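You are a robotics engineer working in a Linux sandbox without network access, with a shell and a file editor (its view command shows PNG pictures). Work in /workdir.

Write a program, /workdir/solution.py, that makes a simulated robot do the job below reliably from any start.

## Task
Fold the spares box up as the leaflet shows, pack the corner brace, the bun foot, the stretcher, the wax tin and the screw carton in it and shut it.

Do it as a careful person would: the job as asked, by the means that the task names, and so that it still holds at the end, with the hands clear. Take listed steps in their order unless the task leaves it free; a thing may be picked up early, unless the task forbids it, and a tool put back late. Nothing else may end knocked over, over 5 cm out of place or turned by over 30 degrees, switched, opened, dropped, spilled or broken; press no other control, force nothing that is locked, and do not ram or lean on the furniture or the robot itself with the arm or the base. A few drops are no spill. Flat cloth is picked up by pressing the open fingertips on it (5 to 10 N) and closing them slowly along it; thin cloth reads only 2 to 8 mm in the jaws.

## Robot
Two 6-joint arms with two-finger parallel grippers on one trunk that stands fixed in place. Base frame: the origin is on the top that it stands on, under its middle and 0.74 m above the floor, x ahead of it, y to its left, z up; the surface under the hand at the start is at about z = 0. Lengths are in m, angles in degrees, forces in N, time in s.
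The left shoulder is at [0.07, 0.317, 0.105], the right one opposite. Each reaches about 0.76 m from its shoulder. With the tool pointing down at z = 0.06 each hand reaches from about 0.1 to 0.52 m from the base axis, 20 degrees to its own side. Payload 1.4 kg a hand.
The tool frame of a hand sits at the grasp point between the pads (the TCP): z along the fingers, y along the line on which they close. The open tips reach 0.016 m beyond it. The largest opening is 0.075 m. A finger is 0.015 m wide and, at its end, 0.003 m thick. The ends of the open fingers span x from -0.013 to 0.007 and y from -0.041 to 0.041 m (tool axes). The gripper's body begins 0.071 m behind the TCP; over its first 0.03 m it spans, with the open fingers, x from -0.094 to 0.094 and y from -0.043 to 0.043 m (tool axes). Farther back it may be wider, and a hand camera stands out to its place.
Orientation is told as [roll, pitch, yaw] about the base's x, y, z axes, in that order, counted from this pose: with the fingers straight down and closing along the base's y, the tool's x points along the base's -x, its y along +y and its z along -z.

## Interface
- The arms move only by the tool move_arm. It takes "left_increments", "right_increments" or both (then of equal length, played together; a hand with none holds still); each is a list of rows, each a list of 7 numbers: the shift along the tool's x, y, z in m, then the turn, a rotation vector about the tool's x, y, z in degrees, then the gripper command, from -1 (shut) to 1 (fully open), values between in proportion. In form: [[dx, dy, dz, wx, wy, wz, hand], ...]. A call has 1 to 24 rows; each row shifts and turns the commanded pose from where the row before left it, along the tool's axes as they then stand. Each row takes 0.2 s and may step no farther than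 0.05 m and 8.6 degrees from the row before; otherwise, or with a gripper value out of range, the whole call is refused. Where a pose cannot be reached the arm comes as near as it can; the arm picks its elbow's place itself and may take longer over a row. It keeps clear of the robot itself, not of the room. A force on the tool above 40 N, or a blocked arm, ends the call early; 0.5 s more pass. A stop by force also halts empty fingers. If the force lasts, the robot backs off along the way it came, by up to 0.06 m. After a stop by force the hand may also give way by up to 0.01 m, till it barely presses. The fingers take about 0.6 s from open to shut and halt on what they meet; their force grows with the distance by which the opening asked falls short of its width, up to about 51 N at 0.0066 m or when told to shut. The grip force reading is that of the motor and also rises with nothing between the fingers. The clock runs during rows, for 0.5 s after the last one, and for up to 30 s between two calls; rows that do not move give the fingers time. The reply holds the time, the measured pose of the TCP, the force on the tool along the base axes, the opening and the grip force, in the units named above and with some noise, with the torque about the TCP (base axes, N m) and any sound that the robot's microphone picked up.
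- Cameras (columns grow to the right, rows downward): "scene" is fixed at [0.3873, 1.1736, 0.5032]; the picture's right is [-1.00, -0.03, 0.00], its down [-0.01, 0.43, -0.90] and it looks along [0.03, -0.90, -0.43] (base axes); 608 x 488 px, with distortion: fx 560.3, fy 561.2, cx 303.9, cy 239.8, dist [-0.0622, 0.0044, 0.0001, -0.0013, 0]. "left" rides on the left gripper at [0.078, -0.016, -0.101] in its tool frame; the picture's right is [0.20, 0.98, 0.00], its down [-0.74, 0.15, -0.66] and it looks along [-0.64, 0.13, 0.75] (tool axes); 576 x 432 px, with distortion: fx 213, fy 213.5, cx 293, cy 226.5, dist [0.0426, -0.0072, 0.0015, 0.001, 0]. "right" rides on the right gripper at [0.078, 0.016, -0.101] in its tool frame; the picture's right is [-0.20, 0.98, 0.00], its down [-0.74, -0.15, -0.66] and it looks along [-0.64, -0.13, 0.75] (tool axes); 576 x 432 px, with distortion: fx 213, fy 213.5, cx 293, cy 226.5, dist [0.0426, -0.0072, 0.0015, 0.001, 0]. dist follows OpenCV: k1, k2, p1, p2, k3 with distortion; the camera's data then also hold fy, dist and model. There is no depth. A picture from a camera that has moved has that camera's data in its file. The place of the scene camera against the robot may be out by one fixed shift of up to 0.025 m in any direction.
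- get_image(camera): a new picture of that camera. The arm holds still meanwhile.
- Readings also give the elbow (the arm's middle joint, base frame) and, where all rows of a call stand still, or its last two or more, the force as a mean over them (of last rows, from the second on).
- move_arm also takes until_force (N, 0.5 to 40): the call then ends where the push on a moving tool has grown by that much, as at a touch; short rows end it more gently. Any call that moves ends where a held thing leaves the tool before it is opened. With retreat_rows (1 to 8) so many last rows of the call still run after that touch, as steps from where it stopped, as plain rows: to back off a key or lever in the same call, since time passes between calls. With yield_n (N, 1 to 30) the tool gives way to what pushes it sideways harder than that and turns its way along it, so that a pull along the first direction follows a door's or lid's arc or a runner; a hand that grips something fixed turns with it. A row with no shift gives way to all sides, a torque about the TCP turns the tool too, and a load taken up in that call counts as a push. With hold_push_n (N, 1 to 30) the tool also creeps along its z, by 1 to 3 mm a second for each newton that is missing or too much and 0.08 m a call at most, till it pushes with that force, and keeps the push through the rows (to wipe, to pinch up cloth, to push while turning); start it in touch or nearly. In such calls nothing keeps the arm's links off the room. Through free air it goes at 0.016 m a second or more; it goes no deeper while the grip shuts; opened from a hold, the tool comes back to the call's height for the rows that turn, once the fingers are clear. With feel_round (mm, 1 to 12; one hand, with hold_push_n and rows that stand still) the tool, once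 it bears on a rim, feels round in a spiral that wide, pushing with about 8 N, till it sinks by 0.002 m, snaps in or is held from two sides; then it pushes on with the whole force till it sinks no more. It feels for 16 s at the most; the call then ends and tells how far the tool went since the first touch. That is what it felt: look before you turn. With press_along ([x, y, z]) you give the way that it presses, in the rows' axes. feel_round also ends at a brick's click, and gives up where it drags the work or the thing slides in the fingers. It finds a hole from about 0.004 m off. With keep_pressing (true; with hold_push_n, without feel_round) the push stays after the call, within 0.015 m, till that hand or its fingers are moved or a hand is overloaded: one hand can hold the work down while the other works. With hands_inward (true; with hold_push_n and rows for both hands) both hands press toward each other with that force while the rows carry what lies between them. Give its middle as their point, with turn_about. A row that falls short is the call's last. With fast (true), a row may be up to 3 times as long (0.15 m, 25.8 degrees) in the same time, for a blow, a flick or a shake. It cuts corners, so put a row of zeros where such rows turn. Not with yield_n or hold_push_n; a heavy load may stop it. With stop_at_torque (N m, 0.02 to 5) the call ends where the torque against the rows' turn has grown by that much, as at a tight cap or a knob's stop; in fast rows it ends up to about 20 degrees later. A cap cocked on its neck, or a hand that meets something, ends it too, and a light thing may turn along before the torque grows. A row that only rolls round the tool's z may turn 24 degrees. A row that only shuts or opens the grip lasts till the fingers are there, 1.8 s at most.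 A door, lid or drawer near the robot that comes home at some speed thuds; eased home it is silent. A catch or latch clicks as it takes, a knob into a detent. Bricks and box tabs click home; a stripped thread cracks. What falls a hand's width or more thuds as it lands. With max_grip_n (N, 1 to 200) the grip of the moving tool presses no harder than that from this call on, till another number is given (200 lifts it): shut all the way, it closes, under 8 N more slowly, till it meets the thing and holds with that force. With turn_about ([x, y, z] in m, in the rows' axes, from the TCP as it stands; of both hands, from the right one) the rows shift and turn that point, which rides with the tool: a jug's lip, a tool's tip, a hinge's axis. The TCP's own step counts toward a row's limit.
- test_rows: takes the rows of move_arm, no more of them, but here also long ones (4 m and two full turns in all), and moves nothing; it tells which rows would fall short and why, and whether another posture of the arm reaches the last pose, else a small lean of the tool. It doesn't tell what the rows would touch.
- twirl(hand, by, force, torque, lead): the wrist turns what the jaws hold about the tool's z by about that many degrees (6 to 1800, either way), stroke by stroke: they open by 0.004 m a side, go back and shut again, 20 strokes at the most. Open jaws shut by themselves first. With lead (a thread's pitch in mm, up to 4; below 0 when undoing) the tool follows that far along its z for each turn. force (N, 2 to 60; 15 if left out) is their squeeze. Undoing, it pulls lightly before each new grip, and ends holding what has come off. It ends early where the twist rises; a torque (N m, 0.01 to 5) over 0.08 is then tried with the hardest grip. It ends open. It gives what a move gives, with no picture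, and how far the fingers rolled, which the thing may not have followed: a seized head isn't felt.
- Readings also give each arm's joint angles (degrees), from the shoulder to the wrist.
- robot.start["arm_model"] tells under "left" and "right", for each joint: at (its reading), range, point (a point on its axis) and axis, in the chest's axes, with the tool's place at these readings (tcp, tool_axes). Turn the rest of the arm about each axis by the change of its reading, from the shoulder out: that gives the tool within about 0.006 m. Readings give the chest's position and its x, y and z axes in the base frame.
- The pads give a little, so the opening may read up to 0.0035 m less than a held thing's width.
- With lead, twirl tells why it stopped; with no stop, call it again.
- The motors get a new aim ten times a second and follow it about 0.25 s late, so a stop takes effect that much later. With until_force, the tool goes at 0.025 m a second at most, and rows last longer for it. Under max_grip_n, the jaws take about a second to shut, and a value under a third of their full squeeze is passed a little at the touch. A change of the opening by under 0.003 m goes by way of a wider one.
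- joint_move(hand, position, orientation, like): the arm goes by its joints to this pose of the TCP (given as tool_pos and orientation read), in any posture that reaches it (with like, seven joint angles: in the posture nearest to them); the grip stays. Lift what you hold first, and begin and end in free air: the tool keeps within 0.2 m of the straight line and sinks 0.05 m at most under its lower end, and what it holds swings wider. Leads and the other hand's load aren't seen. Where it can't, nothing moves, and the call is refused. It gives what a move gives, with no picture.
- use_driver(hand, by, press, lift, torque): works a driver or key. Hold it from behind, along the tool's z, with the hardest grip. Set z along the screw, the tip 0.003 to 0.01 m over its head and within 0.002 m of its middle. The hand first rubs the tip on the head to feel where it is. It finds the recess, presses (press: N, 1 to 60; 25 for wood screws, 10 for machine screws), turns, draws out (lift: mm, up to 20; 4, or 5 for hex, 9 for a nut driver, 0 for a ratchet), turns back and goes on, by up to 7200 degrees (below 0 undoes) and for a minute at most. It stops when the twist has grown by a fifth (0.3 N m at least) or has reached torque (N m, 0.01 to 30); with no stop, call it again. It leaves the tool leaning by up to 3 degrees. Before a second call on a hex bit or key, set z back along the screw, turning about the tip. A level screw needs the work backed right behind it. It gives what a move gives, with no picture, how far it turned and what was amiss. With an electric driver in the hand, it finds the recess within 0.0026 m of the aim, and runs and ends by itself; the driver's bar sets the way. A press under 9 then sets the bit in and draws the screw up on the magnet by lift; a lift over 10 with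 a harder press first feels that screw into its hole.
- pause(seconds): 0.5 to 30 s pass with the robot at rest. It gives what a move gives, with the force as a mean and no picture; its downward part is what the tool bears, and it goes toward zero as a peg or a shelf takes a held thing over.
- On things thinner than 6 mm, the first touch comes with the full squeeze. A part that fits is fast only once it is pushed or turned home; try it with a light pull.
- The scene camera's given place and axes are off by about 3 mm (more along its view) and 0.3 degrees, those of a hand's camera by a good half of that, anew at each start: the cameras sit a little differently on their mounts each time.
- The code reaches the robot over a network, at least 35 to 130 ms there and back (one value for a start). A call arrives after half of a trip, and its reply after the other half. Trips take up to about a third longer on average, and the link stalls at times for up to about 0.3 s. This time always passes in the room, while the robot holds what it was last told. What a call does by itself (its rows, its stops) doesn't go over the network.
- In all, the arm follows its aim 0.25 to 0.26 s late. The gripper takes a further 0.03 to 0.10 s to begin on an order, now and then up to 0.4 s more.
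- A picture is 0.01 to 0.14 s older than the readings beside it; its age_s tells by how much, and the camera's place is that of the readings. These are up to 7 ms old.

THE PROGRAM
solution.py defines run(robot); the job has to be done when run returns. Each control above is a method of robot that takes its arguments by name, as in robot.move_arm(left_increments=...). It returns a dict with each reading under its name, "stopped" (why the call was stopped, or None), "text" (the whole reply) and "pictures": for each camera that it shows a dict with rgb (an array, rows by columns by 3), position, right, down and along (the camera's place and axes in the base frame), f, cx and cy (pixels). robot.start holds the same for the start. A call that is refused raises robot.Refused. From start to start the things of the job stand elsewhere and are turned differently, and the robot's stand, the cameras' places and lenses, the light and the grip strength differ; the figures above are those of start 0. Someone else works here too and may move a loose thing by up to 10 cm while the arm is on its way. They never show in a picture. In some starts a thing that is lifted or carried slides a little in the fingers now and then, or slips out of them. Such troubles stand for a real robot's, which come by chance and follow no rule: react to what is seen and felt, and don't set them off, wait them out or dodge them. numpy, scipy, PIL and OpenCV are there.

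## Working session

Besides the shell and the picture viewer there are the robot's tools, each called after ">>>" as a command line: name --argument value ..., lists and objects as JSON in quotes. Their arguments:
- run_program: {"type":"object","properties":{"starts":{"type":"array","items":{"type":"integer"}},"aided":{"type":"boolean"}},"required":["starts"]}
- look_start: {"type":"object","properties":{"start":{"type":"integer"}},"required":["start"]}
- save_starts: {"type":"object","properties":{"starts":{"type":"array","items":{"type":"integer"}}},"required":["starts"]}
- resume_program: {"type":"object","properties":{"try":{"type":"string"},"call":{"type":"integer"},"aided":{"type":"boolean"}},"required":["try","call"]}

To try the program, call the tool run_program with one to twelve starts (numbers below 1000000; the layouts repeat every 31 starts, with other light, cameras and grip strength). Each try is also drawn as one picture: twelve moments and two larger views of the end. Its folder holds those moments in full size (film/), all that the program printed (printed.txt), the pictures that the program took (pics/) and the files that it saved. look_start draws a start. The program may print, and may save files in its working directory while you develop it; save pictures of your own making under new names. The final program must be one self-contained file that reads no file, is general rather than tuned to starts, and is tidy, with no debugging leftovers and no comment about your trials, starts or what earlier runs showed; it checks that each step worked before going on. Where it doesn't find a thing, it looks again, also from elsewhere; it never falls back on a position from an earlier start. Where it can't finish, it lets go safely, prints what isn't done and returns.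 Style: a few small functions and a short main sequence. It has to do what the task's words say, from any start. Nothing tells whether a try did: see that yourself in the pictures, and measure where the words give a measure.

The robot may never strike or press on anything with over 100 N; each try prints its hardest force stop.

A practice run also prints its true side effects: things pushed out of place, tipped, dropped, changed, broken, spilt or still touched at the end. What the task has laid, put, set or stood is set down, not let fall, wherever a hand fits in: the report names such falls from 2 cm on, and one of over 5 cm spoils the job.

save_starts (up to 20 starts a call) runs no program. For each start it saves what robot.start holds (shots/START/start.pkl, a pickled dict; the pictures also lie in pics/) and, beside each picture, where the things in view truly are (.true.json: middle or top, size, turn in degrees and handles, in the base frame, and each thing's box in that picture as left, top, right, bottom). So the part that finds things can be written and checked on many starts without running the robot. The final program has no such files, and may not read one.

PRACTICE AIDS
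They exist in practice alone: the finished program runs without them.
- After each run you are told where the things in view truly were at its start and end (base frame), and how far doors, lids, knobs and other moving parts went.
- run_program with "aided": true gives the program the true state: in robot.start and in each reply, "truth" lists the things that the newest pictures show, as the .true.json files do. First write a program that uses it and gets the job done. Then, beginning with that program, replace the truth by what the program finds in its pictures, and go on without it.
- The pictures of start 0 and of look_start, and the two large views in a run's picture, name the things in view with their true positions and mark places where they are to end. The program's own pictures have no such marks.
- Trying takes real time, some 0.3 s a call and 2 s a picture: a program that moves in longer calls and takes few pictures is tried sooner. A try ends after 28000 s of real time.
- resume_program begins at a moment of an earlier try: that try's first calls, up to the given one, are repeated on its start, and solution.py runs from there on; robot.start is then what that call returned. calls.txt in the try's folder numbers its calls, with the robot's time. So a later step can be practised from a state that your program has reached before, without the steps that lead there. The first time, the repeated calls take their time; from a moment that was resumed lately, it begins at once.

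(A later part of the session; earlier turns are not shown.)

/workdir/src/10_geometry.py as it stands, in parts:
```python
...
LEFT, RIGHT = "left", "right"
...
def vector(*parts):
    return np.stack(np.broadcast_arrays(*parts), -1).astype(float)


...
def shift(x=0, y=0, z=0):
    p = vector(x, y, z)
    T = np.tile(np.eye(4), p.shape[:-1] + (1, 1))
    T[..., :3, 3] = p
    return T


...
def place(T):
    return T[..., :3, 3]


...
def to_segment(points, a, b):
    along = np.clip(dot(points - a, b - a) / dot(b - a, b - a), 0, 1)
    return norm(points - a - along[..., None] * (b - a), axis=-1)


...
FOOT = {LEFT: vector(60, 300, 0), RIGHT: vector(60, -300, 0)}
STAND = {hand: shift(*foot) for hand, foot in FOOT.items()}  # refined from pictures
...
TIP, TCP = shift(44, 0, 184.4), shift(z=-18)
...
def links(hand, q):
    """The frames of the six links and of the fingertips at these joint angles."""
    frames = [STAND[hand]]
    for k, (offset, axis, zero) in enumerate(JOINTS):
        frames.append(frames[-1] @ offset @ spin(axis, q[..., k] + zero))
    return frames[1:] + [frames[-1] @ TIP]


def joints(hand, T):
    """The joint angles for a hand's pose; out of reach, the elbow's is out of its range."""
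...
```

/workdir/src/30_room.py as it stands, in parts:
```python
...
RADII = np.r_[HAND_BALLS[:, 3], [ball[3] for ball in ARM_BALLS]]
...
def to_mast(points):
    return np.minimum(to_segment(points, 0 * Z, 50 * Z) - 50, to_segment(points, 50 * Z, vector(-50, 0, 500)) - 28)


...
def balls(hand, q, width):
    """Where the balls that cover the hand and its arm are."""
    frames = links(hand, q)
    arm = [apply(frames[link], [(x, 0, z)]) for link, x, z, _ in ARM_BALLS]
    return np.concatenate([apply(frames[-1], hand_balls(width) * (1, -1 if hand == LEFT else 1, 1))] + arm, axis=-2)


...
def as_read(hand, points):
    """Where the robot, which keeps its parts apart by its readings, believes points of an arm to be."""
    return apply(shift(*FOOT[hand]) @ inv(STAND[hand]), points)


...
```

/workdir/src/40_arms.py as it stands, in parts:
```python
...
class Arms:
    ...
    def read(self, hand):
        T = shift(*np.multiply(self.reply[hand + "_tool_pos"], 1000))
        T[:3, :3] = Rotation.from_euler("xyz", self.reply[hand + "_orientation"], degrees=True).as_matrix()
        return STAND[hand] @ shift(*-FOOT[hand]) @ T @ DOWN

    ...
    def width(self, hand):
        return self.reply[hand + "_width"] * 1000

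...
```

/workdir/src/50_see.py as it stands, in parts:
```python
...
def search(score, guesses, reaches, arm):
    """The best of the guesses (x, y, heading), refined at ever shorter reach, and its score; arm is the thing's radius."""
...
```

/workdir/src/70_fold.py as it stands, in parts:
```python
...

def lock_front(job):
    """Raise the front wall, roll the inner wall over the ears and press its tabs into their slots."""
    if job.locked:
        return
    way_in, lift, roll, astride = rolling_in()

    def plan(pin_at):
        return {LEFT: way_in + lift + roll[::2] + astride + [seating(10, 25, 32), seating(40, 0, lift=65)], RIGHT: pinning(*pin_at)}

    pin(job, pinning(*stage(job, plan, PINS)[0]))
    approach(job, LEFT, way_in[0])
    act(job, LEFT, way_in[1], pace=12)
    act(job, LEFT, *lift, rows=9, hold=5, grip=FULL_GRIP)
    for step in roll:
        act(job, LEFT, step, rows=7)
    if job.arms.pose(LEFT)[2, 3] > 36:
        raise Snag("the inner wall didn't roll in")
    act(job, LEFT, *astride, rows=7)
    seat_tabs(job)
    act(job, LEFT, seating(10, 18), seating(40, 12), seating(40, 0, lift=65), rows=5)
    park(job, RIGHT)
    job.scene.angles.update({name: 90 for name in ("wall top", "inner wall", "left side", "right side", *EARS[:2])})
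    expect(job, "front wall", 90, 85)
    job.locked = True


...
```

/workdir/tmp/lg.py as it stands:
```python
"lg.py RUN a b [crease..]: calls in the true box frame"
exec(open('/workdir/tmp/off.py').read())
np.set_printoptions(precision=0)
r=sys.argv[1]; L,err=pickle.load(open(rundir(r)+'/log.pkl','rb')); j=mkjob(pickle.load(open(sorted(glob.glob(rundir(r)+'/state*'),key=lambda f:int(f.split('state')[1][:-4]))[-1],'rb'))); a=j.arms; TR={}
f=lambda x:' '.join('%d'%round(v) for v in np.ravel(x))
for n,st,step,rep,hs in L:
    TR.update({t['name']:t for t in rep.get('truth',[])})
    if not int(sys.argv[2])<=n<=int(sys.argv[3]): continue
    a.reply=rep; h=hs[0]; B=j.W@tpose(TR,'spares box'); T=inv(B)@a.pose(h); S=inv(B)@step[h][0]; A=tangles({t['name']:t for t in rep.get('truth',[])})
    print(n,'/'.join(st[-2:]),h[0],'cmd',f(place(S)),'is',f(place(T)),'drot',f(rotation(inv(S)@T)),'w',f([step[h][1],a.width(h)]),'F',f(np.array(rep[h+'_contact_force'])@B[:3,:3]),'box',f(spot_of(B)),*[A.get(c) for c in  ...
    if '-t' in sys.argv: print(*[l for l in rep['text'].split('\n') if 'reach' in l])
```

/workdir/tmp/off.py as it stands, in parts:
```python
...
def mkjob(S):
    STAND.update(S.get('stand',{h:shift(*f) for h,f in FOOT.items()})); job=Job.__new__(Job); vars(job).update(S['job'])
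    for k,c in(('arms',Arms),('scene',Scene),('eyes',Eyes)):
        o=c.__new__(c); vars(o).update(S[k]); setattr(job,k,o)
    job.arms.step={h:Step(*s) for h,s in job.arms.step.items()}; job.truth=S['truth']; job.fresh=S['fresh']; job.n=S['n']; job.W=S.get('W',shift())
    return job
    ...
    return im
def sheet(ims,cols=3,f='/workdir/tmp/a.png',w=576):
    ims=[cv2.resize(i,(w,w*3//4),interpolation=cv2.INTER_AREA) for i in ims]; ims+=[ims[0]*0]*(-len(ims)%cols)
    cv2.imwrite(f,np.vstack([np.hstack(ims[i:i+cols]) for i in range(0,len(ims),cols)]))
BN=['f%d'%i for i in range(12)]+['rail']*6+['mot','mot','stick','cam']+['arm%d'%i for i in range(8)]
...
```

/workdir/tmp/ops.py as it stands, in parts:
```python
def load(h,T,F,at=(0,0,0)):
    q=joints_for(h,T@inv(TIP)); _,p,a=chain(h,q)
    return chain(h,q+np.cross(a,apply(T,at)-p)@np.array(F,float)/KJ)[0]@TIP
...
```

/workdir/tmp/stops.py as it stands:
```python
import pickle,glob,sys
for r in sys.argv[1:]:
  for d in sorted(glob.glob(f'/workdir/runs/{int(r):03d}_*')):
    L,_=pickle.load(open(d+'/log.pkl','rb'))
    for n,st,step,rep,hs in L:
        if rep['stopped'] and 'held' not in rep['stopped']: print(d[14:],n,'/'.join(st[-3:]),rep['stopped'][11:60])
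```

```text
truly, at the end (base frame, m): spares box middle [0.276, 0.364, 0.002], turned 102.0 degrees; corner brace middle [0.552, 0.332, 0.016], turned -142.0 degrees; spares box inside top [0.274, 0.364, 0.003], turned 102.0 degrees; bun foot middle [0.515, 0.511, 0.014], turned -27.0 degrees; stretcher middle [0.741, 0.518, 0.011], turned -17.0 degrees; screw carton middle [0.275, -0.23, 0.013], turned 127.0 degrees; spares box left lid wing middle [0.087, 0.205, 0.002], turned to 0.0 degrees (shut 90.0, open 0.0); spares box left back ear middle [0.195, 0.217, 0.002], turned to 0.0 degrees (shut 90.0, open 0.0); spares box lid middle [0.066, 0.32, 0.002], turned to 0.0 degrees (shut 90.0, open 0.0); spares box back wall middle [0.169, 0.342, 0.002], turned to -0.0 degrees (shut 90.0, open 0.0); spares box lid flap middle [-0.031, 0.299, 0.002], turned to 0.0 degrees (shut 90.0, open 0.0); spares box left side middle [0.302, 0.24, 0.002], turned to 0.0 degrees (shut 90.0, open 0.0); tape measure middle [0.198, -0.071, 0.019], turned -49.0 degrees; spares box right lid wing middle [0.039, 0.434, 0.002], turned to 0.0 degrees (shut 90.0, open 0.0); spares box right back ear middle [0.143, 0.466, 0.002], turned to 0.0 degrees (shut 90.0, open 0.0); spares box right side middle [0.25, 0.489, 0.002], turned to 0.0 degrees (shut 90.0, open 0.0)
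truly, parts that move: spares box right back ear turns from 90 (shut) to 0 (open) degrees: 0 at the start, 0 to 0 on the way, 0 at the end; spares box right side turns from 90 (shut) to 0 (open) degrees: 0 at the start, 0 to 0 on the way, 0 at the end; spares box right lid wing turns from 90 (shut) to 0 (open) degrees: 0 at the start, 0 to 0 on the way, 0 at the end; spares box right front ear turns from 90 (shut) to 0 (open) degrees: -0 at the start, -0 to -0 on the way, -0 at the end; spares box back wall turns from 90 (shut) to 0 (open) degrees: -0 at the start, -0 to -0 on the way, -0 at the end; spares box lid turns from 90 (shut) to 0 (open) degrees: 0 at the start, 0 to 0 on the way, 0 at the end; spares box front wall turns from 90 (shut) to 0 (open) degrees: -0 at the start, -0 to -0 on the way, -0 at the end; spares box wall top turns from 90 (shut) to 0 (open) degrees: -0 at the start, -0 to -0 on the way, -0 at the end
|0@0 !53 ["right: row 7 (row 7: the arm would meet the robot's body; short by 0.006 m and 2.0 degrees)"]
Trying again: the right arm fell short (out of reach).
!111 ["right: row 7 (row 7: the arm would meet the robot's body; short by 0.006 m and 2.0 degrees)"]
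Trying again: the right arm fell short (out of reach).
!169 ["right: row 7 (row 7: the arm would meet the robot's body; short by 0.006 m and 2.0 degrees)"]
Trying again: the right arm fell short (out of reach).
!227 ["right: row 7 (row 7: the arm would meet the robot's body; short by 0.006 m and 2.0 degrees)"]
FAILED find the things the right arm fell short (out of reach)
```

```bash
cd /workdir; for s in "2 285 299" "6 250 264" "24 242 256" "0 267 279"; do set -- $s; echo == $1; python3 tmp/lg.py 86.$1 $2 $3 "front wall" "wall top" "inner wall" "right side" | cut -c1-150 | sed 's/lock_front//'; done
```

```text
== 2
285  l cmd -58 34 68 is -65 18 60 drot 4 2 -1 w 30 30 F 0 0 4 box 198 225 1 90.6 7.1 83.4 80.1
286  l cmd -58 33 62 is -65 22 50 drot 3 2 -1 w 30 30 F 0 -2 8 box 198 225 1 89.6 7.9 95.3 80.1
287  l cmd -58 35 55 is -65 26 42 drot 2 2 -1 w 30 30 F 0 -5 10 box 198 225 1 89.5 10.2 103.4 81.0
288  l cmd -58 40 35 is -65 29 35 drot 2 1 -1 w 30 30 F 0 -7 8 box 198 225 1 89.5 13.4 108.9 82.3
289  l cmd -58 47 19 is -64 37 26 drot 2 1 -1 w 24 24 F -1 -8 9 box 198 225 1 89.5 18.7 113.4 83.6
290  l cmd -58 57 25 is -64 51 24 drot 1 1 0 w 0 0 F -2 -6 3 box 198 225 1 89.5 21.3 116.7 84.6
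291  l cmd -58 75 14 is -56 79 49 drot -50 -1 -5 w 30 55 F 0 -1 1 box 198 226 1 51.4 8.5 80.3 85.2
292  l cmd -58 74 14 is -53 105 30 drot -7 -1 0 w 30 32 F -1 -1 0 box 198 227 1 55.2 7.5 66.2 74.9
293 /interrupted r cmd 26 -248 0 is 32 -253 -1 drot 1 1 0 w 70 70 F 1 1 22 box 198 227 1 53.7 7.5 66.2 74.8
294 /seat_tabs l cmd -66 77 12 is -52 83 36 drot -1 -7 0 w 0 5 F -7 -1 14 box 202 228 0 90.1 -1.6 7.9 68.3
295 let_go l cmd -52 83 36 is -52 83 39 drot 0 0 0 w 0 5 F -4 0 0 box 202 228 0 90.1 -1.7 6.9 68.3
296 let_go r cmd 32 -253 -1 is 30 -249 5 drot 0 -1 0 w 70 70 F -1 2 0 box 202 228 0 90.1 -1.7 6.8 68.3
297 let_go/set_jaws l cmd -53 84 36 is -52 88 38 drot -1 -1 0 w 25 25 F -1 1 0 box 203 228 0 74.6 4.1 26.9 68.6
298 let_go l cmd -53 85 115 is -53 87 112 drot 0 0 0 w 25 25 F 1 3 1 box 203 226 0 59.7 4.9 35.4 68.7
299 let_go/set_jaws r cmd 32 -250 -1 is 32 -247 4 drot 0 -1 0 w 75 75 F 0 0 4 box 202 226 0 59.5 4.9 35.9 68.7
== 6
250  l cmd -56 36 68 is -62 28 62 drot 2 2 0 w 30 30 F 0 0 6 box 206 213 4 90.1 6.1 83.6 77.7
251  l cmd -56 35 62 is -62 31 54 drot 1 2 -1 w 30 29 F 0 -2 11 box 206 213 4 90.1 6.7 95.1 79.4
252  l cmd -56 37 55 is -63 35 47 drot 1 2 0 w 30 29 F 1 -7 11 box 206 213 4 89.5 9.8 102.3 80.8
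253  l cmd -56 42 35 is -62 37 41 drot 1 1 -1 w 30 29 F -1 -7 12 box 206 213 4 89.5 13.1 107.8 82.1
254  l cmd -56 48 19 is -62 43 32 drot 0 1 -1 w 24 24 F -3 -8 12 box 206 214 4 89.4 21.2 112.9 83.8
255  l cmd -56 57 25 is -62 58 29 drot 0 1 0 w 0 0 F -2 -7 5 box 206 214 4 89.4 26.5 115.5 85.0
256  l cmd -56 76 14 is -56 80 48 drot -50 0 -5 w 30 55 F 0 0 1 box 206 214 4 50.2 11.4 79.3 80.2
257  l cmd -56 76 14 is -50 107 23 drot -7 -2 -1 w 30 33 F 0 0 0 box 207 215 4 52.8 10.7 66.2 73.4
258 /interrupted r cmd 27 -246 0 is 27 -251 -2 drot -1 1 0 w 70 70 F -2 1 22 box 207 214 4 52.5 10.7 66.2 73.4
259 /seat_tabs l cmd -70 79 12 is -49 84 36 drot 0 -8 1 w 0 5 F -6 0 12 box 214 216 2 90.1 -4.2 10.5 63.4
260 let_go l cmd -50 83 36 is -49 83 36 drot 0 -1 0 w 0 5 F -3 0 1 box 215 217 2 90.0 -4.0 9.3 63.4
261 let_go r cmd 27 -251 -2 is 26 -244 5 drot 1 -1 0 w 70 70 F 0 1 4 box 215 217 2 90.0 -4.0 9.1 63.4
262 let_go/set_jaws l cmd -50 84 36 is -49 87 37 drot 0 0 0 w 25 25 F -1 0 -1 box 216 216 2 75.6 2.8 29.8 63.7
263 let_go l cmd -49 85 115 is -48 87 113 drot 0 0 0 w 25 25 F -2 -3 -2 box 215 216 2 60.1 3.8 37.6 63.9
264 let_go/set_jaws r cmd 27 -250 -2 is 27 -243 5 drot 1 -1 0 w 75 75 F 0 1 0 box 215 216 2 51.0 3.9 38.8 63.9
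== 24
242  l cmd -55 36 68 is -61 21 60 drot 3 2 -1 w 30 30 F 0 -1 4 box 227 224 -1 89.8 7.4 84.1 77.9
243  l cmd -55 35 62 is -62 24 52 drot 2 2 -1 w 30 30 F 0 -2 11 box 227 224 -1 89.5 7.7 93.8 79.2
244  l cmd -55 37 55 is -62 28 46 drot 2 2 -1 w 30 29 F 0 -6 9 box 227 224 -1 89.5 9.4 100.8 80.5
245  l cmd -55 42 35 is -62 30 38 drot 2 1 -1 w 30 29 F -1 -9 9 box 227 224 -1 89.5 12.5 107.0 81.9
246  l cmd -55 49 19 is -61 38 28 drot 1 1 -1 w 24 24 F -1 -9 10 box 227 224 -1 89.5 18.3 113.4 83.6
247  l cmd -56 57 25 is -62 51 26 drot 0 1 0 w 0 0 F -2 -7 5 box 227 224 -2 89.5 22.6 116.2 84.7
248  l cmd -57 75 14 is -54 79 49 drot -51 0 -5 w 30 56 F 1 -1 -1 box 228 225 -2 51.2 9.4 77.0 82.3
249  l cmd -57 75 14 is -52 99 17 drot -5 -1 0 w 30 30 F 0 2 2 box 228 225 -2 57.8 8.5 66.8 77.6
250 /seat_tabs l cmd -69 78 12 is -51 85 33 drot -1 -8 1 w 0 7 F -7 -2 10 box 236 226 -3 85.1 2.6 13.2 64.4
251 let_go l cmd -51 84 33 is -50 83 34 drot 0 -1 0 w 0 6 F 2 1 2 box 236 227 -3 88.4 1.3 9.1 64.2
252 let_go r cmd 29 -251 -1 is 27 -245 5 drot 0 -1 0 w 70 70 F 1 0 3 box 236 227 -3 88.5 1.3 8.9 64.2
253 let_go/set_jaws l cmd -51 84 33 is -51 86 34 drot -1 0 0 w 26 26 F -1 2 0 box 236 227 -3 73.0 6.7 30.8 65.4
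254 let_go l cmd -50 83 115 is -51 84 114 drot 0 1 0 w 26 26 F -1 -2 0 box 236 227 -3 50.7 7.9 36.4 65.9
255 let_go/set_jaws r cmd 29 -251 -1 is 27 -245 5 drot 0 -1 0 w 75 75 F -1 0 1 box 236 227 -3 50.6 7.9 36.4 65.9
256 let_go r cmd 27 -245 115 is 27 -245 113 drot 0 0 0 w 75 75 F 0 -1 -1 box 236 227 -3 50.6 7.9 36.4 65.9
== 0
267  l cmd -56 35 68 is -62 24 63 drot 2 2 0 w 30 30 F 0 2 4 box 215 217 0 90.2 5.7 80.8 77.3
268  l cmd -56 33 62 is -63 27 56 drot 2 2 -1 w 30 30 F 0 -3 10 box 215 217 0 90.5 6.8 89.1 78.8
269  l cmd -56 35 55 is -63 31 48 drot 2 2 -1 w 30 29 F 1 -6 12 box 215 217 0 89.6 8.2 100.5 80.7
270  l cmd -56 40 35 is -62 33 40 drot 1 1 -1 w 30 29 F -1 -7 10 box 215 217 0 89.5 12.1 106.3 81.8
271  l cmd -56 48 19 is -62 40 33 drot 1 1 -1 w 24 23 F -2 -10 12 box 215 217 0 89.4 16.9 111.5 83.1
272  l cmd -56 56 25 is -63 53 30 drot 0 1 -1 w 0 0 F -1 -6 5 box 216 218 0 89.5 21.3 115.1 84.4
273  l cmd -57 75 14 is -59 73 45 drot -49 1 -4 w 30 55 F 0 -4 1 box 216 218 0 89.8 19.7 122.4 85.6
274  l cmd -57 75 14 is -58 74 20 drot 0 0 0 w 30 31 F 0 -2 4 box 216 218 0 90.4 22.1 126.4 86.3
275 /seat_tabs l cmd -60 81 12 is -58 81 18 drot 0 -1 0 w 0 8 F 0 -1 2 box 216 218 0 90.6 57.3 122.0 87.6
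276 /seat_tabs l cmd -60 81 12 is -66 78 16 drot 1 1 1 w 10 10 F -2 -1 33 box 216 218 0 89.8 69.7 107.9 88.3
277 /seat_tabs l cmd -60 81 12 is -66 78 16 drot 1 1 1 w 10 10 F -1 0 33 box 216 218 0 89.8 69.7 107.9 88.3
278 /seat_tabs l cmd -60 81 12 is -66 79 16 drot 1 1 2 w 0 9 F -1 -2 33 box 216 218 0 89.9 71.0 109.1 88.4
279 /seat_tabs l cmd -60 81 12 is -66 79 16 drot 1 2 1 w 10 10 F -2 0 32 box 216 218 0 89.5 88.8 91.7 89.1
```

```bash
cd /workdir; cat > tmp/held.py <<'EOF'
import pickle,glob,sys,collections,re
C=collections.Counter()
for d in sorted(glob.glob(f'/workdir/runs/{int(sys.argv[1]):03d}_*')):
    L,_=pickle.load(open(d+'/log.pkl','rb'))
    for k,(n,st,step,rep,hs) in enumerate(L):
        if rep['stopped'] and 'held' in rep['stopped']:
            h=hs[0]; p=L[k-1][3]
            C['/'.join(st[-2:]),re.search(r'row (\d+)',rep['stopped'])[1]]+=1
            if d.endswith('start0'): print(n,st[-1],rep['stopped'][11:18],'w',p[h+'_width'],rep[h+'_width'],'gf',p[h+'_finger_force'],rep[h+'_finger_force'],'to',round(step[h][1]))
print(sorted(C.items()))
EOF
python3 tmp/held.py 86; python3 tmp/stops.py 86; sed -n 272,274p runs/086_start0/calls.txt | cut -c1-300
```

```text
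90 fold_up row 24  w 0.0745 0.0255 gf 0.1 1.5 to 26
165 fold_up row 22  w 0.0745 0.0244 gf 0.1 1.3 to 26
249 lever row 6 ( w 0.0499 0.034 gf 0.1 1.5 to 34
423 lever row 6 ( w 0.0443 0.031 gf 1.3 1.4 to 28
448 lever row 6 ( w 0.0445 0.0314 gf 2.0 0.1 to 28
449 lever row 6 ( w 0.0314 0.0209 gf 0.1 1.4 to 17
[(('carry_spare/take_hold', '5'), 1), (('fold_up', '1'), 1), (('fold_up', '22'), 3), (('fold_up', '24'), 4), (('fold_up/lever', '1'), 2), (('fold_up/lever', '12'), 1), (('fold_up/lever', '17'), 1), (('fold_up/lever', '2'), 1), (('fold_up/lever', '3'), 1), (('fold_up/lever', '6'), 24), (('fold_up/lever', '7'), 1), (('lock_front', '18'), 2), (('lock_front', '2'), 1), (('lock_front', '4'), 1), (('lock_front', '5'), 2), (('lock_front', '7'), 3), (('set_down/travel', '8'), 1)]
086_start1 431 fold_up/lever row 4 (left hand): the force on the tool passed i
086_start13 241 fold_up/lever row 4 (left hand): the force on the tool passed i
086_start14 567 fold_up/lever row 1 (left hand): the force on the tool passed i
086_start2 140 fold_up/lever row 2 (left hand): the force on the tool passed i
086_start22 565  row 20 (right hand): the arm was blocked; the com
086_start4 238 fold_up/lever row 2 (left hand): the force on the tool passed i
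086_start9 547  row 20 (right hand): the arm was blocked; the com
272 628.7 s move_arm
273 634.2 s move_arm
274 638.3 s move_arm
```

```bash
cd /workdir; for s in "9 538 547" "22 560 565" "10 594 606" "0 521 532"; do set -- $s; echo == $1; python3 tmp/lg.py 86.$1 $2 $3 "back wall" "lid" "left wing" "right wing" flap | cut -c1-150 | sed 's/shut//'; done
```

```text
== 9
538  l cmd -69 78 43 is -68 80 45 drot 0 0 0 w 0 9 F 0 2 0 box 206 223 7 None 11.9 63.7 None 96.3
539  r cmd 62 22 94 is 47 -135 147 drot 10 -13 85 w 75 0 F 1 -2 0 box 206 223 8 None 11.1 63.7 None 96.3
540  r cmd 62 22 94 is 59 -68 156 drot 19 1 0 w 75 21 F -1 0 1 box 206 224 8 None 10.0 63.7 None 96.3
541  r cmd 63 22 94 is 56 2 120 drot -1 0 1 w 75 75 F 5 -5 1 box 205 224 8 None 45.1 96.0 88.9 96.3
542  r cmd 63 20 94 is 56 14 106 drot -2 0 1 w 75 75 F 4 -3 2 box 205 225 8 None 55.7 97.0 88.9 96.9
543  l cmd -59 79 45 is -60 82 45 drot 0 0 0 w 13 13 F -1 0 1 box 197 227 9 None 53.6 92.3 None 106.1
544  l cmd -101 82 77 is -100 81 77 drot 0 0 0 w 13 13 F 0 1 -1 box 188 225 10 None 52.1 87.9 88.9 96.7
545  r cmd 22 2 53 is 46 -3 100 drot -2 -12 -34 w 0 0 F 0 4 1 box 195 238 13 90.5 62.2 87.0 88.8 96.5
546  r cmd 26 -2 53 is 34 5 79 drot -4 -1 1 w 0 0 F 1 -1 1 box 190 240 14 None 73.8 87.3 88.8 96.4
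547  r cmd 27 -3 53 is 35 11 90 drot -6 -1 1 w 0 0 F 0 1 1 box 189 241 14 None 69.5 87.2 88.8 96.4
== 22
560  r cmd 64 19 94 is 57 12 109 drot -2 0 1 w 75 75 F 4 -1 3 box 206 225 8 None 53.7 93.6 None 99.2
561  l cmd -56 79 42 is -57 81 42 drot 0 0 0 w 13 12 F 0 1 0 box 194 226 9 None 51.6 89.7 None 106.0
562  l cmd -102 83 75 is -103 83 75 drot 0 0 0 w 13 12 F 0 -1 0 box 190 224 10 None 50.8 86.6 93.1 96.2
563  r cmd 26 5 53 is 50 0 100 drot -2 -12 -34 w 0 0 F 1 1 1 box 194 233 13 90.5 62.3 86.9 93.0 95.9
564  r cmd 30 1 53 is 38 7 79 drot -4 -1 1 w 0 0 F 1 -2 1 box 189 235 14 None 73.8 87.3 93.0 95.9
565  r cmd 30 -1 53 is 39 12 90 drot -6 -1 1 w 0 0 F 0 0 1 box 188 237 14 None 69.3 87.1 93.0 95.8
== 10
594  r cmd 57 22 94 is 50 -67 158 drot 19 0 0 w 75 11 F 0 -2 0 box 208 234 8 None 10.1 64.2 None 96.0
595  r cmd 59 20 94 is 53 -1 124 drot -1 1 1 w 75 75 F 4 -4 0 box 206 235 8 None 42.0 101.5 92.2 96.0
596  r cmd 59 20 94 is 53 16 105 drot -1 0 1 w 75 75 F 4 0 3 box 206 236 8 None 56.7 104.5 92.2 96.1
597  l cmd -65 81 45 is -66 83 45 drot -1 0 0 w 13 13 F -1 1 1 box 203 237 9 None 55.5 100.8 92.2 104.0
598  l cmd -102 83 77 is -100 83 76 drot 0 0 0 w 13 13 F 0 0 0 box 188 235 10 None 53.1 91.7 92.2 96.4
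599  r cmd 21 6 53 is 42 2 99 drot 17 4 44 w 0 0 F 1 -1 2 box 194 244 12 90.5 63.6 87.0 92.2 96.2
600  r cmd 23 1 53 is 31 9 80 drot 4 2 0 w 0 0 F 1 -3 2 box 191 248 13 None 73.8 87.3 92.2 96.2
601  r cmd 23 0 53 is 29 7 76 drot 3 1 0 w 0 0 F -1 0 9 box 191 250 13 None 73.8 87.3 92.2 96.2
602  r cmd 22 -14 98 is 26 -12 95 drot 0 1 0 w 0 0 F 1 0 1 box 190 249 13 85.8 66.1 86.9 92.2 96.1
603 park/travel r cmd 213 -445 287 is 205 -352 295 drot -5 -7 -21 w 0 0 F 0 1 1 box 191 250 13 48.8 None None 92.2 None
604 park/travel r cmd 213 -445 287 is 212 -443 288 drot 0 -1 0 w 0 0 F 0 0 1 box 191 250 13 48.8 None None 92.2 None
605 look_at/travel l cmd 40 -86 102 is 26 -73 98 drot 5 0 3 w 0 0 F 1 1 1 box 191 250 13 43.6 38.3 64.6 92.2 96.1
606 look_at/travel l cmd 40 -86 102 is 41 -86 102 drot 0 0 0 w 0 0 F 0 0 0 box 191 250 13 40.0 35.3 64.6 92.2 95.0
== 0
521  r cmd 63 22 94 is 57 -67 157 drot 19 0 0 w 75 11 F 0 -1 0 box 208 232 5 None 9.9 63.7 None 96.8
522  r cmd 64 21 94 is 56 -2 123 drot -1 0 0 w 75 75 F 4 -2 0 box 208 233 5 None 42.7 96.0 96.3 96.8
523  r cmd 66 19 94 is 56 13 106 drot -2 0 0 w 75 75 F 4 -6 2 box 205 235 5 None 55.7 97.5 None 104.0
524  l cmd -54 81 44 is -55 82 44 drot 0 0 0 w 13 13 F -1 0 0 box 196 235 8 None 53.6 89.1 None 107.2
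525  l cmd -101 85 77 is -100 83 78 drot 0 0 0 w 13 13 F 0 -2 1 box 192 234 9 None 52.5 86.7 96.3 97.2
526  r cmd 25 6 53 is 44 0 99 drot 17 4 44 w 0 0 F 0 -3 0 box 197 242 10 90.5 63.8 87.0 96.3 97.0
527  r cmd 25 6 53 is 27 11 73 drot 3 1 0 w 0 0 F 1 -2 2 box 197 242 10 None 78.5 87.5 96.3 96.9
528  r cmd 25 6 53 is 23 4 49 drot -1 0 0 w 0 0 F 0 0 6 box 197 242 10 90.5 92.1 87.9 None 96.8
529  r cmd 24 -9 98 is 23 -8 93 drot -1 0 0 w 0 0 F 0 3 1 box 197 242 10 90.4 92.1 87.9 96.3 None
530 park/travel r cmd 222 -431 290 is 228 -360 286 drot -2 -2 -16 w 0 0 F 1 0 1 box 197 242 10 None 92.1 None 96.3 96.7
531 park/travel r cmd 222 -431 290 is 220 -430 290 drot 0 0 0 w 0 0 F -1 0 1 box 197 242 10 None 92.1 None 96.3 96.7
532 look_at/travel l cmd 40 -79 100 is 44 -66 104 drot 1 -3 1 w 0 0 F -1 -1 -1 box 197 242 10 90.4 92.1 87.9 None 96.7
```

View /workdir/runs/086_start9/film.png

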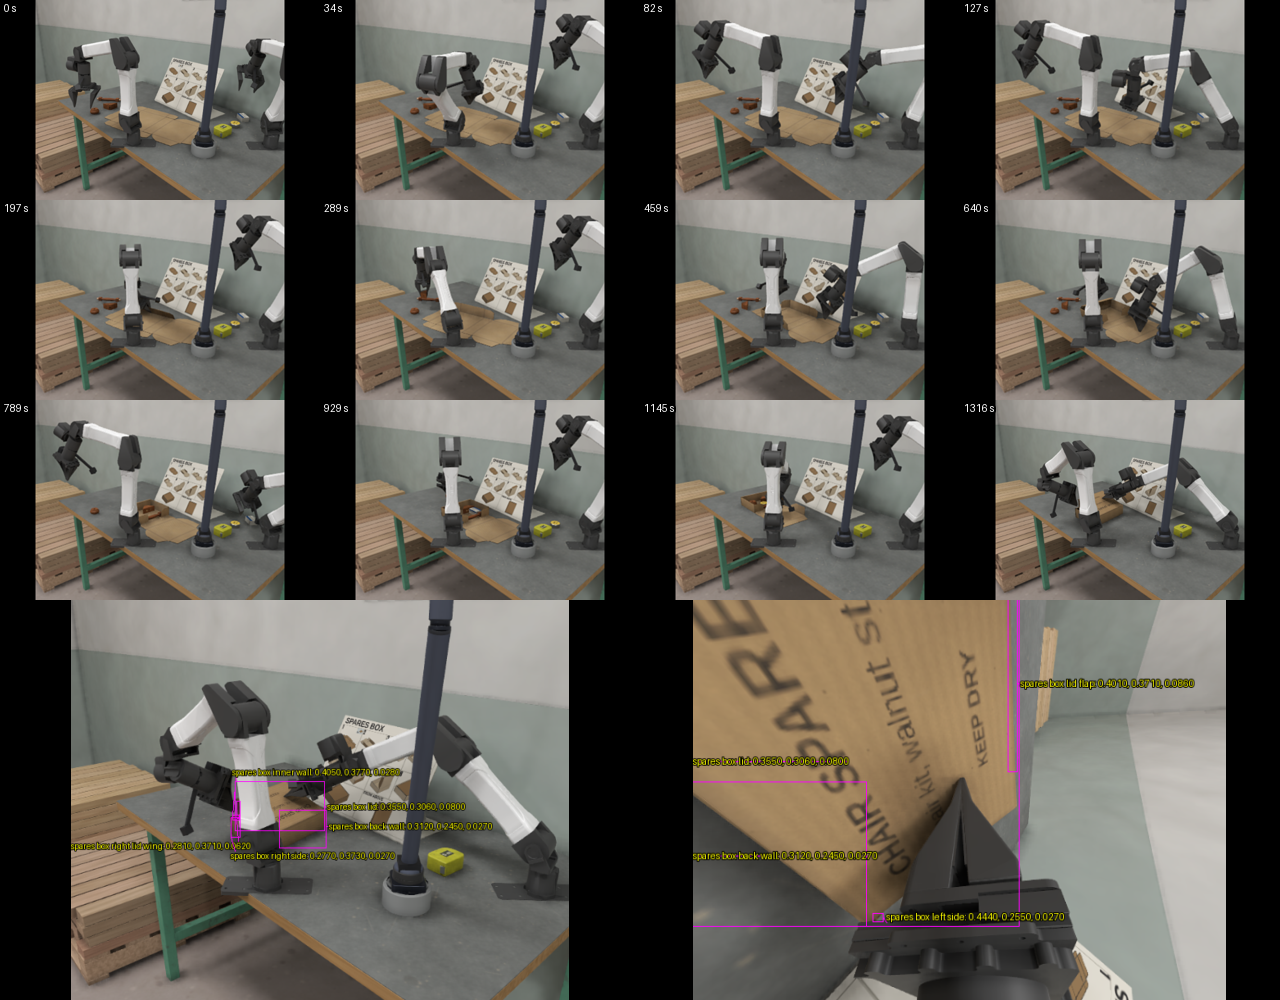

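```bash
cd /workdir; cat > tmp/body.py <<'EOF'
exec(open('/workdir/tmp/off.py').read())
np.set_printoptions(precision=0)
for d in sorted(glob.glob('/workdir/runs/0[78]*/log.pkl')):
    try: L,err=pickle.load(open(d,'rb')); j=mkjob(pickle.load(open(sorted(glob.glob(d[:-7]+'state*'),key=lambda f:int(f.split('state')[1][:-4]))[-1],'rb')))
    except Exception as e: continue
    for n,st,step,rep,hs in L:
        if "robot's body" in rep['text']:
            h=hs[0]; j.arms.reply=rep; q=joints(h,j.arms.read(h)@inv(TCP)); c=as_read(h,balls(h,q,j.arms.width(h))); m=to_mast(c)-RADII; o=np.argsort(m)[:2]
            print(d[14:-8],n,'/'.join(st[-2:]),h[0],'q',q,'w%.0f'%j.arms.width(h),[(BN[k],round(m[k]),c[k]) for k in o],re.search('short by [^)]*',rep['text'])[0][9:])
EOF
python3 tmp/body.py | sed 's/array//g'
```

```text
075_start5 291 turn_ear/pin r q [ 76.  25.  99.  37. -11.  28.] w0 [('cam', 21, ([81., 27., 80.])), ('stick', 78, ([119.,  43., 115.]))] 0.004 m and 1.0 degrees
075_start7 112 erect/lever l q [-30. -27. 157.  15. -11.  99.] w34 [('rail', 195, ([198., 168.,  87.])), ('rail', 213, ([234., 136., 122.]))] 0.004 m and 1.0 degrees
075_start7 125 erect/lever l q [-31. -26. 154.  21. -10.  98.] w33 [('rail', 192, ([193., 168.,  91.])), ('rail', 211, ([232., 135., 123.]))] 0.015 m and 3.0 degrees
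079_start5 586 transfer/pick_up r q [ 62. -36. 151.  34. -35.  27.] w64 [('cam', 148, ([  94., -195.,   71.])), ('arm0', 150, ([ 146., -137.,  223.]))] 0.007 m and 0.0 degrees
080_start8 520 fold_up/lever r q [ 84.  45.  61.  58. -16.  32.] w52 [('arm5', 50, ([ 83., -88., 321.])), ('arm4', 60, ([ 90., -23., 333.]))] 0.007 m and 1.0 degrees
080_start8 534 fold_up/lever r q [ 84.  44.  63.  57. -16.  31.] w54 [('arm5', 52, ([ 83., -91., 324.])), ('arm4', 60, ([ 90., -25., 336.]))] 0.007 m and 1.0 degrees
080_start8 548 fold_up/lever r q [ 84.  45.  62.  57. -16.  31.] w54 [('arm5', 51, ([ 83., -90., 323.])), ('arm4', 61, ([ 90., -24., 335.]))] 0.008 m and 1.0 degrees
080_start8 562 fold_up/lever r q [ 84.  45.  61.  58. -16.  31.] w53 [('arm5', 51, ([ 83., -90., 323.])), ('arm4', 60, ([ 90., -25., 335.]))] 0.009 m and 1.0 degrees
081_start11 446 carry_spare/take_hold r q [ 45. -46. 155.  39. -31.  38.] w75 [('cam', 156, ([ 103., -200.,   72.])), ('stick', 194, ([ 124., -216.,  119.]))] 0.007 m and 0.0 degrees
081_start9 447 lock_front/pin r q [ 75.  -7. 141.  14. -11.  17.] w70 [('f4', 46, ([107., -12.,  52.])), ('rail', 54, ([110., -35.,  86.]))] 0.008 m and 2.0 degrees
086_start13 360 carry_spare/take_hold r q [ 97. -33. 153.  57. -45.  65.] w64 [('arm0', 84, ([  39., -138.,  185.])), ('f4', 107, ([  87., -143.,   59.]))] 0.006 m and 0.0 degrees
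086_start13 375 carry_spare/take_hold r q [ 97. -34. 153.  57. -45.  64.] w64 [('arm0', 85, ([  41., -139.,  187.])), ('f4', 108, ([  88., -144.,   60.]))] 0.006 m and 0.0 degrees
086_start13 390 carry_spare/take_hold r q [ 97. -33. 152.  58. -45.  65.] w64 [('arm0', 85, ([  40., -139.,  188.])), ('f4', 108, ([  88., -145.,   61.]))] 0.003 m and 0.0 degrees
086_start13 405 carry_spare/take_hold r q [ 97. -34. 153.  57. -45.  64.] w64 [('arm0', 86, ([  39., -140.,  187.])), ('f4', 108, ([  87., -144.,   60.]))] 0.004 m and 0.0 degrees
086_start30 53 look_all_round/travel r q [83. 21. 99. 23. -1. 61.] w0 [('arm2', 64, ([ 98.,  -2., 314.])), ('cam', 68, ([ -1., 116., 143.]))] 0.006 m and 2.0 degrees
086_start30 111 look_all_round/travel r q [83. 21. 99. 23. -1. 60.] w0 [('arm2', 64, ([ 99.,  -3., 313.])), ('cam', 68, ([ -0., 115., 142.]))] 0.006 m and 2.0 degrees
086_start30 169 look_all_round/travel r q [83. 21. 99. 23. -1. 61.] w0 [('arm2', 64, ([ 99.,  -1., 314.])), ('cam', 69, ([ -0., 116., 143.]))] 0.006 m and 2.0 degrees
086_start30 227 look_all_round/travel r q [83. 21. 99. 24. -1. 61.] w0 [('arm2', 64, ([ 99.,  -1., 314.])), ('cam', 68, ([ -0., 116., 142.]))] 0.006 m and 2.0 degrees
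```

```bash
cd /workdir; cat > tmp/body2.py <<'EOF'
exec(open('/workdir/tmp/off.py').read())
np.set_printoptions(precision=0)
OK=[];BAD=[]
for d in sorted(glob.glob('/workdir/runs/0[78]*/log.pkl')):
    try: L,err=pickle.load(open(d,'rb')); j=mkjob(pickle.load(open(sorted(glob.glob(d[:-7]+'state*'),key=lambda f:int(f.split('state')[1][:-4]))[-1],'rb')))
    except Exception as e: continue
    for n,st,step,rep,hs in L:
        h=hs[0]; j.arms.reply=rep; q=joints(h,j.arms.read(h)@inv(TCP)); w=j.arms.width(h)
        if "robot's body" in rep['text']: BAD.append((h,q,w,d[14:-8],n,np.any(step[h][2])))
        elif 'reach' not in rep['text'] and not np.any(step[h][2]): OK.append((h,q,w))
pickle.dump((OK,BAD),open('/workdir/tmp/body.pkl','wb'))
STAND.update({h:shift(*f) for h,f in FOOT.items()})
def feats(h,q,w):
    c=balls(h,q,w); F=links(h,q); f={}
    for tag,sl in (('fing',slice(0,12)),('rail',slice(12,18)),('mot',slice(18,20)),('cam',slice(20,22)),('wr',slice(22,24)),('fore',slice(24,27))):
        f[tag+'-col']=(to_segment(c[:,sl],FOOT[h],FOOT[h]+105*Z)-RADII[sl]).min(-1)
        f[tag+'-up']=(to_segment(c[:,sl],place(F[1])[:,None],place(F[2])[:,None])-RADII[sl]).min(-1)
        f[tag+'-z']=(to_segment(c[:,sl],0*Z,500*Z)-RADII[sl]).min(-1)
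        f[tag+'-beam']=(to_segment(c[:,sl],vector(0,-300,50),vector(0,300,50))-RADII[sl]).min(-1)
    return f
A={}
for h in FOOT:
    q=np.array([o[1] for o in OK if o[0]==h]); w=np.array([o[2] for o in OK if o[0]==h]); f=feats(h,q,w)
    for k in f: A[k]=np.r_[A.get(k,[]),f[k]]
print(len(OK),{k:int(v.min()) for k,v in A.items()})
for h,q,w,d,n,ld in BAD:
    f=feats(h,q[None],np.array([w])); r={k:(A[k]<v[0]).sum() for k,v in f.items()}
    print(d,n,'load'*bool(ld),[(k,int(f[k][0]),int(r[k])) for k in sorted(r,key=r.get)[:3]])
EOF
python3 tmp/body2.py
```

```text
6933 {'fing-col': 69, 'fing-up': 57, 'fing-z': 21, 'fing-beam': 52, 'rail-col': 71, 'rail-up': 55, 'rail-z': 33, 'rail-beam': 63, 'mot-col': 104, 'mot-up': 86, 'mot-z': 35, 'mot-beam': 94, 'cam-col': 78, 'cam-up': 62, 'cam-z': 24, 'cam-beam': -8, 'wr-col': 124, 'wr-up': 101, 'wr-z': 15, 'wr-beam': 101, 'fore-col': 136, 'fore-up': 41, 'fore-z': 19, 'fore-beam': 152}
075_start5 291 load [('cam-beam', 66, 48), ('wr-beam', 184, 88), ('rail-beam', 121, 92)]
075_start7 112 load [('fore-col', 147, 22), ('wr-col', 137, 23), ('wr-up', 111, 23)]
075_start7 125 load [('fore-col', 155, 41), ('wr-up', 120, 43), ('fore-up', 44, 43)]
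079_start5 586  [('cam-col', 90, 29), ('cam-up', 76, 54), ('fore-col', 162, 64)]
080_start8 520 load [('cam-beam', 50, 13), ('rail-beam', 97, 24), ('mot-beam', 142, 31)]
080_start8 534 load [('cam-beam', 51, 13), ('rail-beam', 98, 27), ('mot-beam', 143, 31)]
080_start8 548 load [('cam-beam', 51, 13), ('rail-beam', 98, 29), ('mot-beam', 143, 33)]
080_start8 562 load [('cam-beam', 52, 17), ('rail-beam', 98, 30), ('mot-beam', 144, 36)]
081_start11 446  [('cam-col', 88, 25), ('fore-col', 147, 25), ('wr-col', 140, 29)]
081_start9 447 load [('cam-beam', 54, 19), ('mot-beam', 133, 24), ('rail-beam', 98, 29)]
086_start13 360  [('rail-beam', 63, 1), ('mot-beam', 95, 1), ('cam-beam', -8, 1)]
086_start13 375  [('mot-col', 105, 2), ('mot-up', 87, 2), ('cam-col', 78, 2)]
086_start13 390  [('rail-beam', 65, 4), ('cam-up', 62, 4), ('cam-beam', -7, 4)]
086_start13 405  [('mot-col', 104, 0), ('mot-up', 86, 0), ('rail-beam', 64, 1)]
086_start30 53  [('fing-beam', 84, 29), ('rail-beam', 109, 53), ('mot-beam', 150, 58)]
086_start30 111  [('fing-beam', 84, 32), ('rail-beam', 108, 50), ('mot-beam', 150, 53)]
086_start30 169  [('fing-beam', 84, 30), ('rail-beam', 109, 52), ('mot-beam', 150, 58)]
086_start30 227  [('fing-beam', 84, 32), ('rail-beam', 109, 54), ('mot-beam', 150, 58)]
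```

```bash
cd /workdir; python3 tmp/lg.py 86.30 49 54 -q -t | cut -c1-330; python3 tmp/lg.py 86.13 358 361 -q | cut -c1-200
```

```text
49 look_all_round/travel r cmd 163 -203 119 is 164 -203 120 drot 0 0 0 w 0 0 F 0 1 0 box 93 205 -29 q 86 10 101 24 -3 -7

51 look_all_round/travel r cmd 173 -186 109 is 172 -187 110 drot 0 0 0 w 0 0 F 0 -1 0 box 93 205 -29 q 73 13 98 29 14 30

53 look_all_round/travel r cmd 120 -229 41 is 128 -221 57 drot -2 1 -5 w 0 0 F 1 0 1 box 93 205 -29 q 83 21 99 24 -1 61
right hand out of reach, approached as far as the arm can: row 7 (row 7: the arm would meet the robot's body; short by 0.006 m and 2.0 degrees)
54 let_go l cmd -269 -44 253 is -269 -44 252 drot 0 0 0 w 0 0 F 1 -1 0 box 93 205 -29 q 70 -3 78 70 0 0

358 take_hold/travel r cmd 155 -509 57 is 155 -509 57 drot 0 0 0 w 64 64 F 1 0 0 box 207 223 3 q 113 -29 144 76 -45 89
360 carry_spare/take_hold r cmd 179 -471 15 is 172 -480 24 drot 0 0 0 w 64 64 F -1 0 0 box 207 223 3 q 98 -33 153 55 -46 68
361 let_go l cmd -366 95 252 is -366 94 252 drot 0 0 0 w 0 0 F 0 0 -1 box 207 223 3 q 70 -3 78 70 0 0
```

```bash
cd /workdir; cat > tmp/body3.py <<'EOF'
exec(open('/workdir/tmp/off.py').read())
np.set_printoptions(precision=0)
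OK,BAD=pickle.load(open('/workdir/tmp/body.pkl','rb'))
im=np.full((800,800,3),255,np.uint8)
def put(h,q,w,col,t):
    c=balls(h,q,w)[:22]
    for b in FOOT:
        r=(c-FOOT[b])*(1,1 if b==LEFT else -1,1)
        for p,R in zip(r,RADII):
            if norm(p[:2])<170 and p[2]-R<125: cv2.circle(im,(int(400+2*p[0]),int(400-2*p[1])),int(2*R),col,t)
for h,q,w in OK: put(h,q,w,(200,230,200),-1)
for h,q,w,d,n,ld in BAD: put(h,q,w,(255,0,0) if ld else (0,0,255),1)
for r in (50,100,150): cv2.circle(im,(400,400),2*r,(0,0,0),1)
s=cv2.imread('/workdir/shots/30/pics/000_scene.png') if glob.glob('/workdir/shots/30/pics/000_scene.png') else cv2.imread(glob.glob('/workdir/shots/30/pics/*scene.png')[0])
s=cv2.resize(s[230:400,200:608],None,fx=2,fy=2); cv2.imwrite('/workdir/tmp/a.png',np.vstack([im[250:],s[:,:800]]))
EOF
python3 tmp/body3.py
```

```text
(no output)
```

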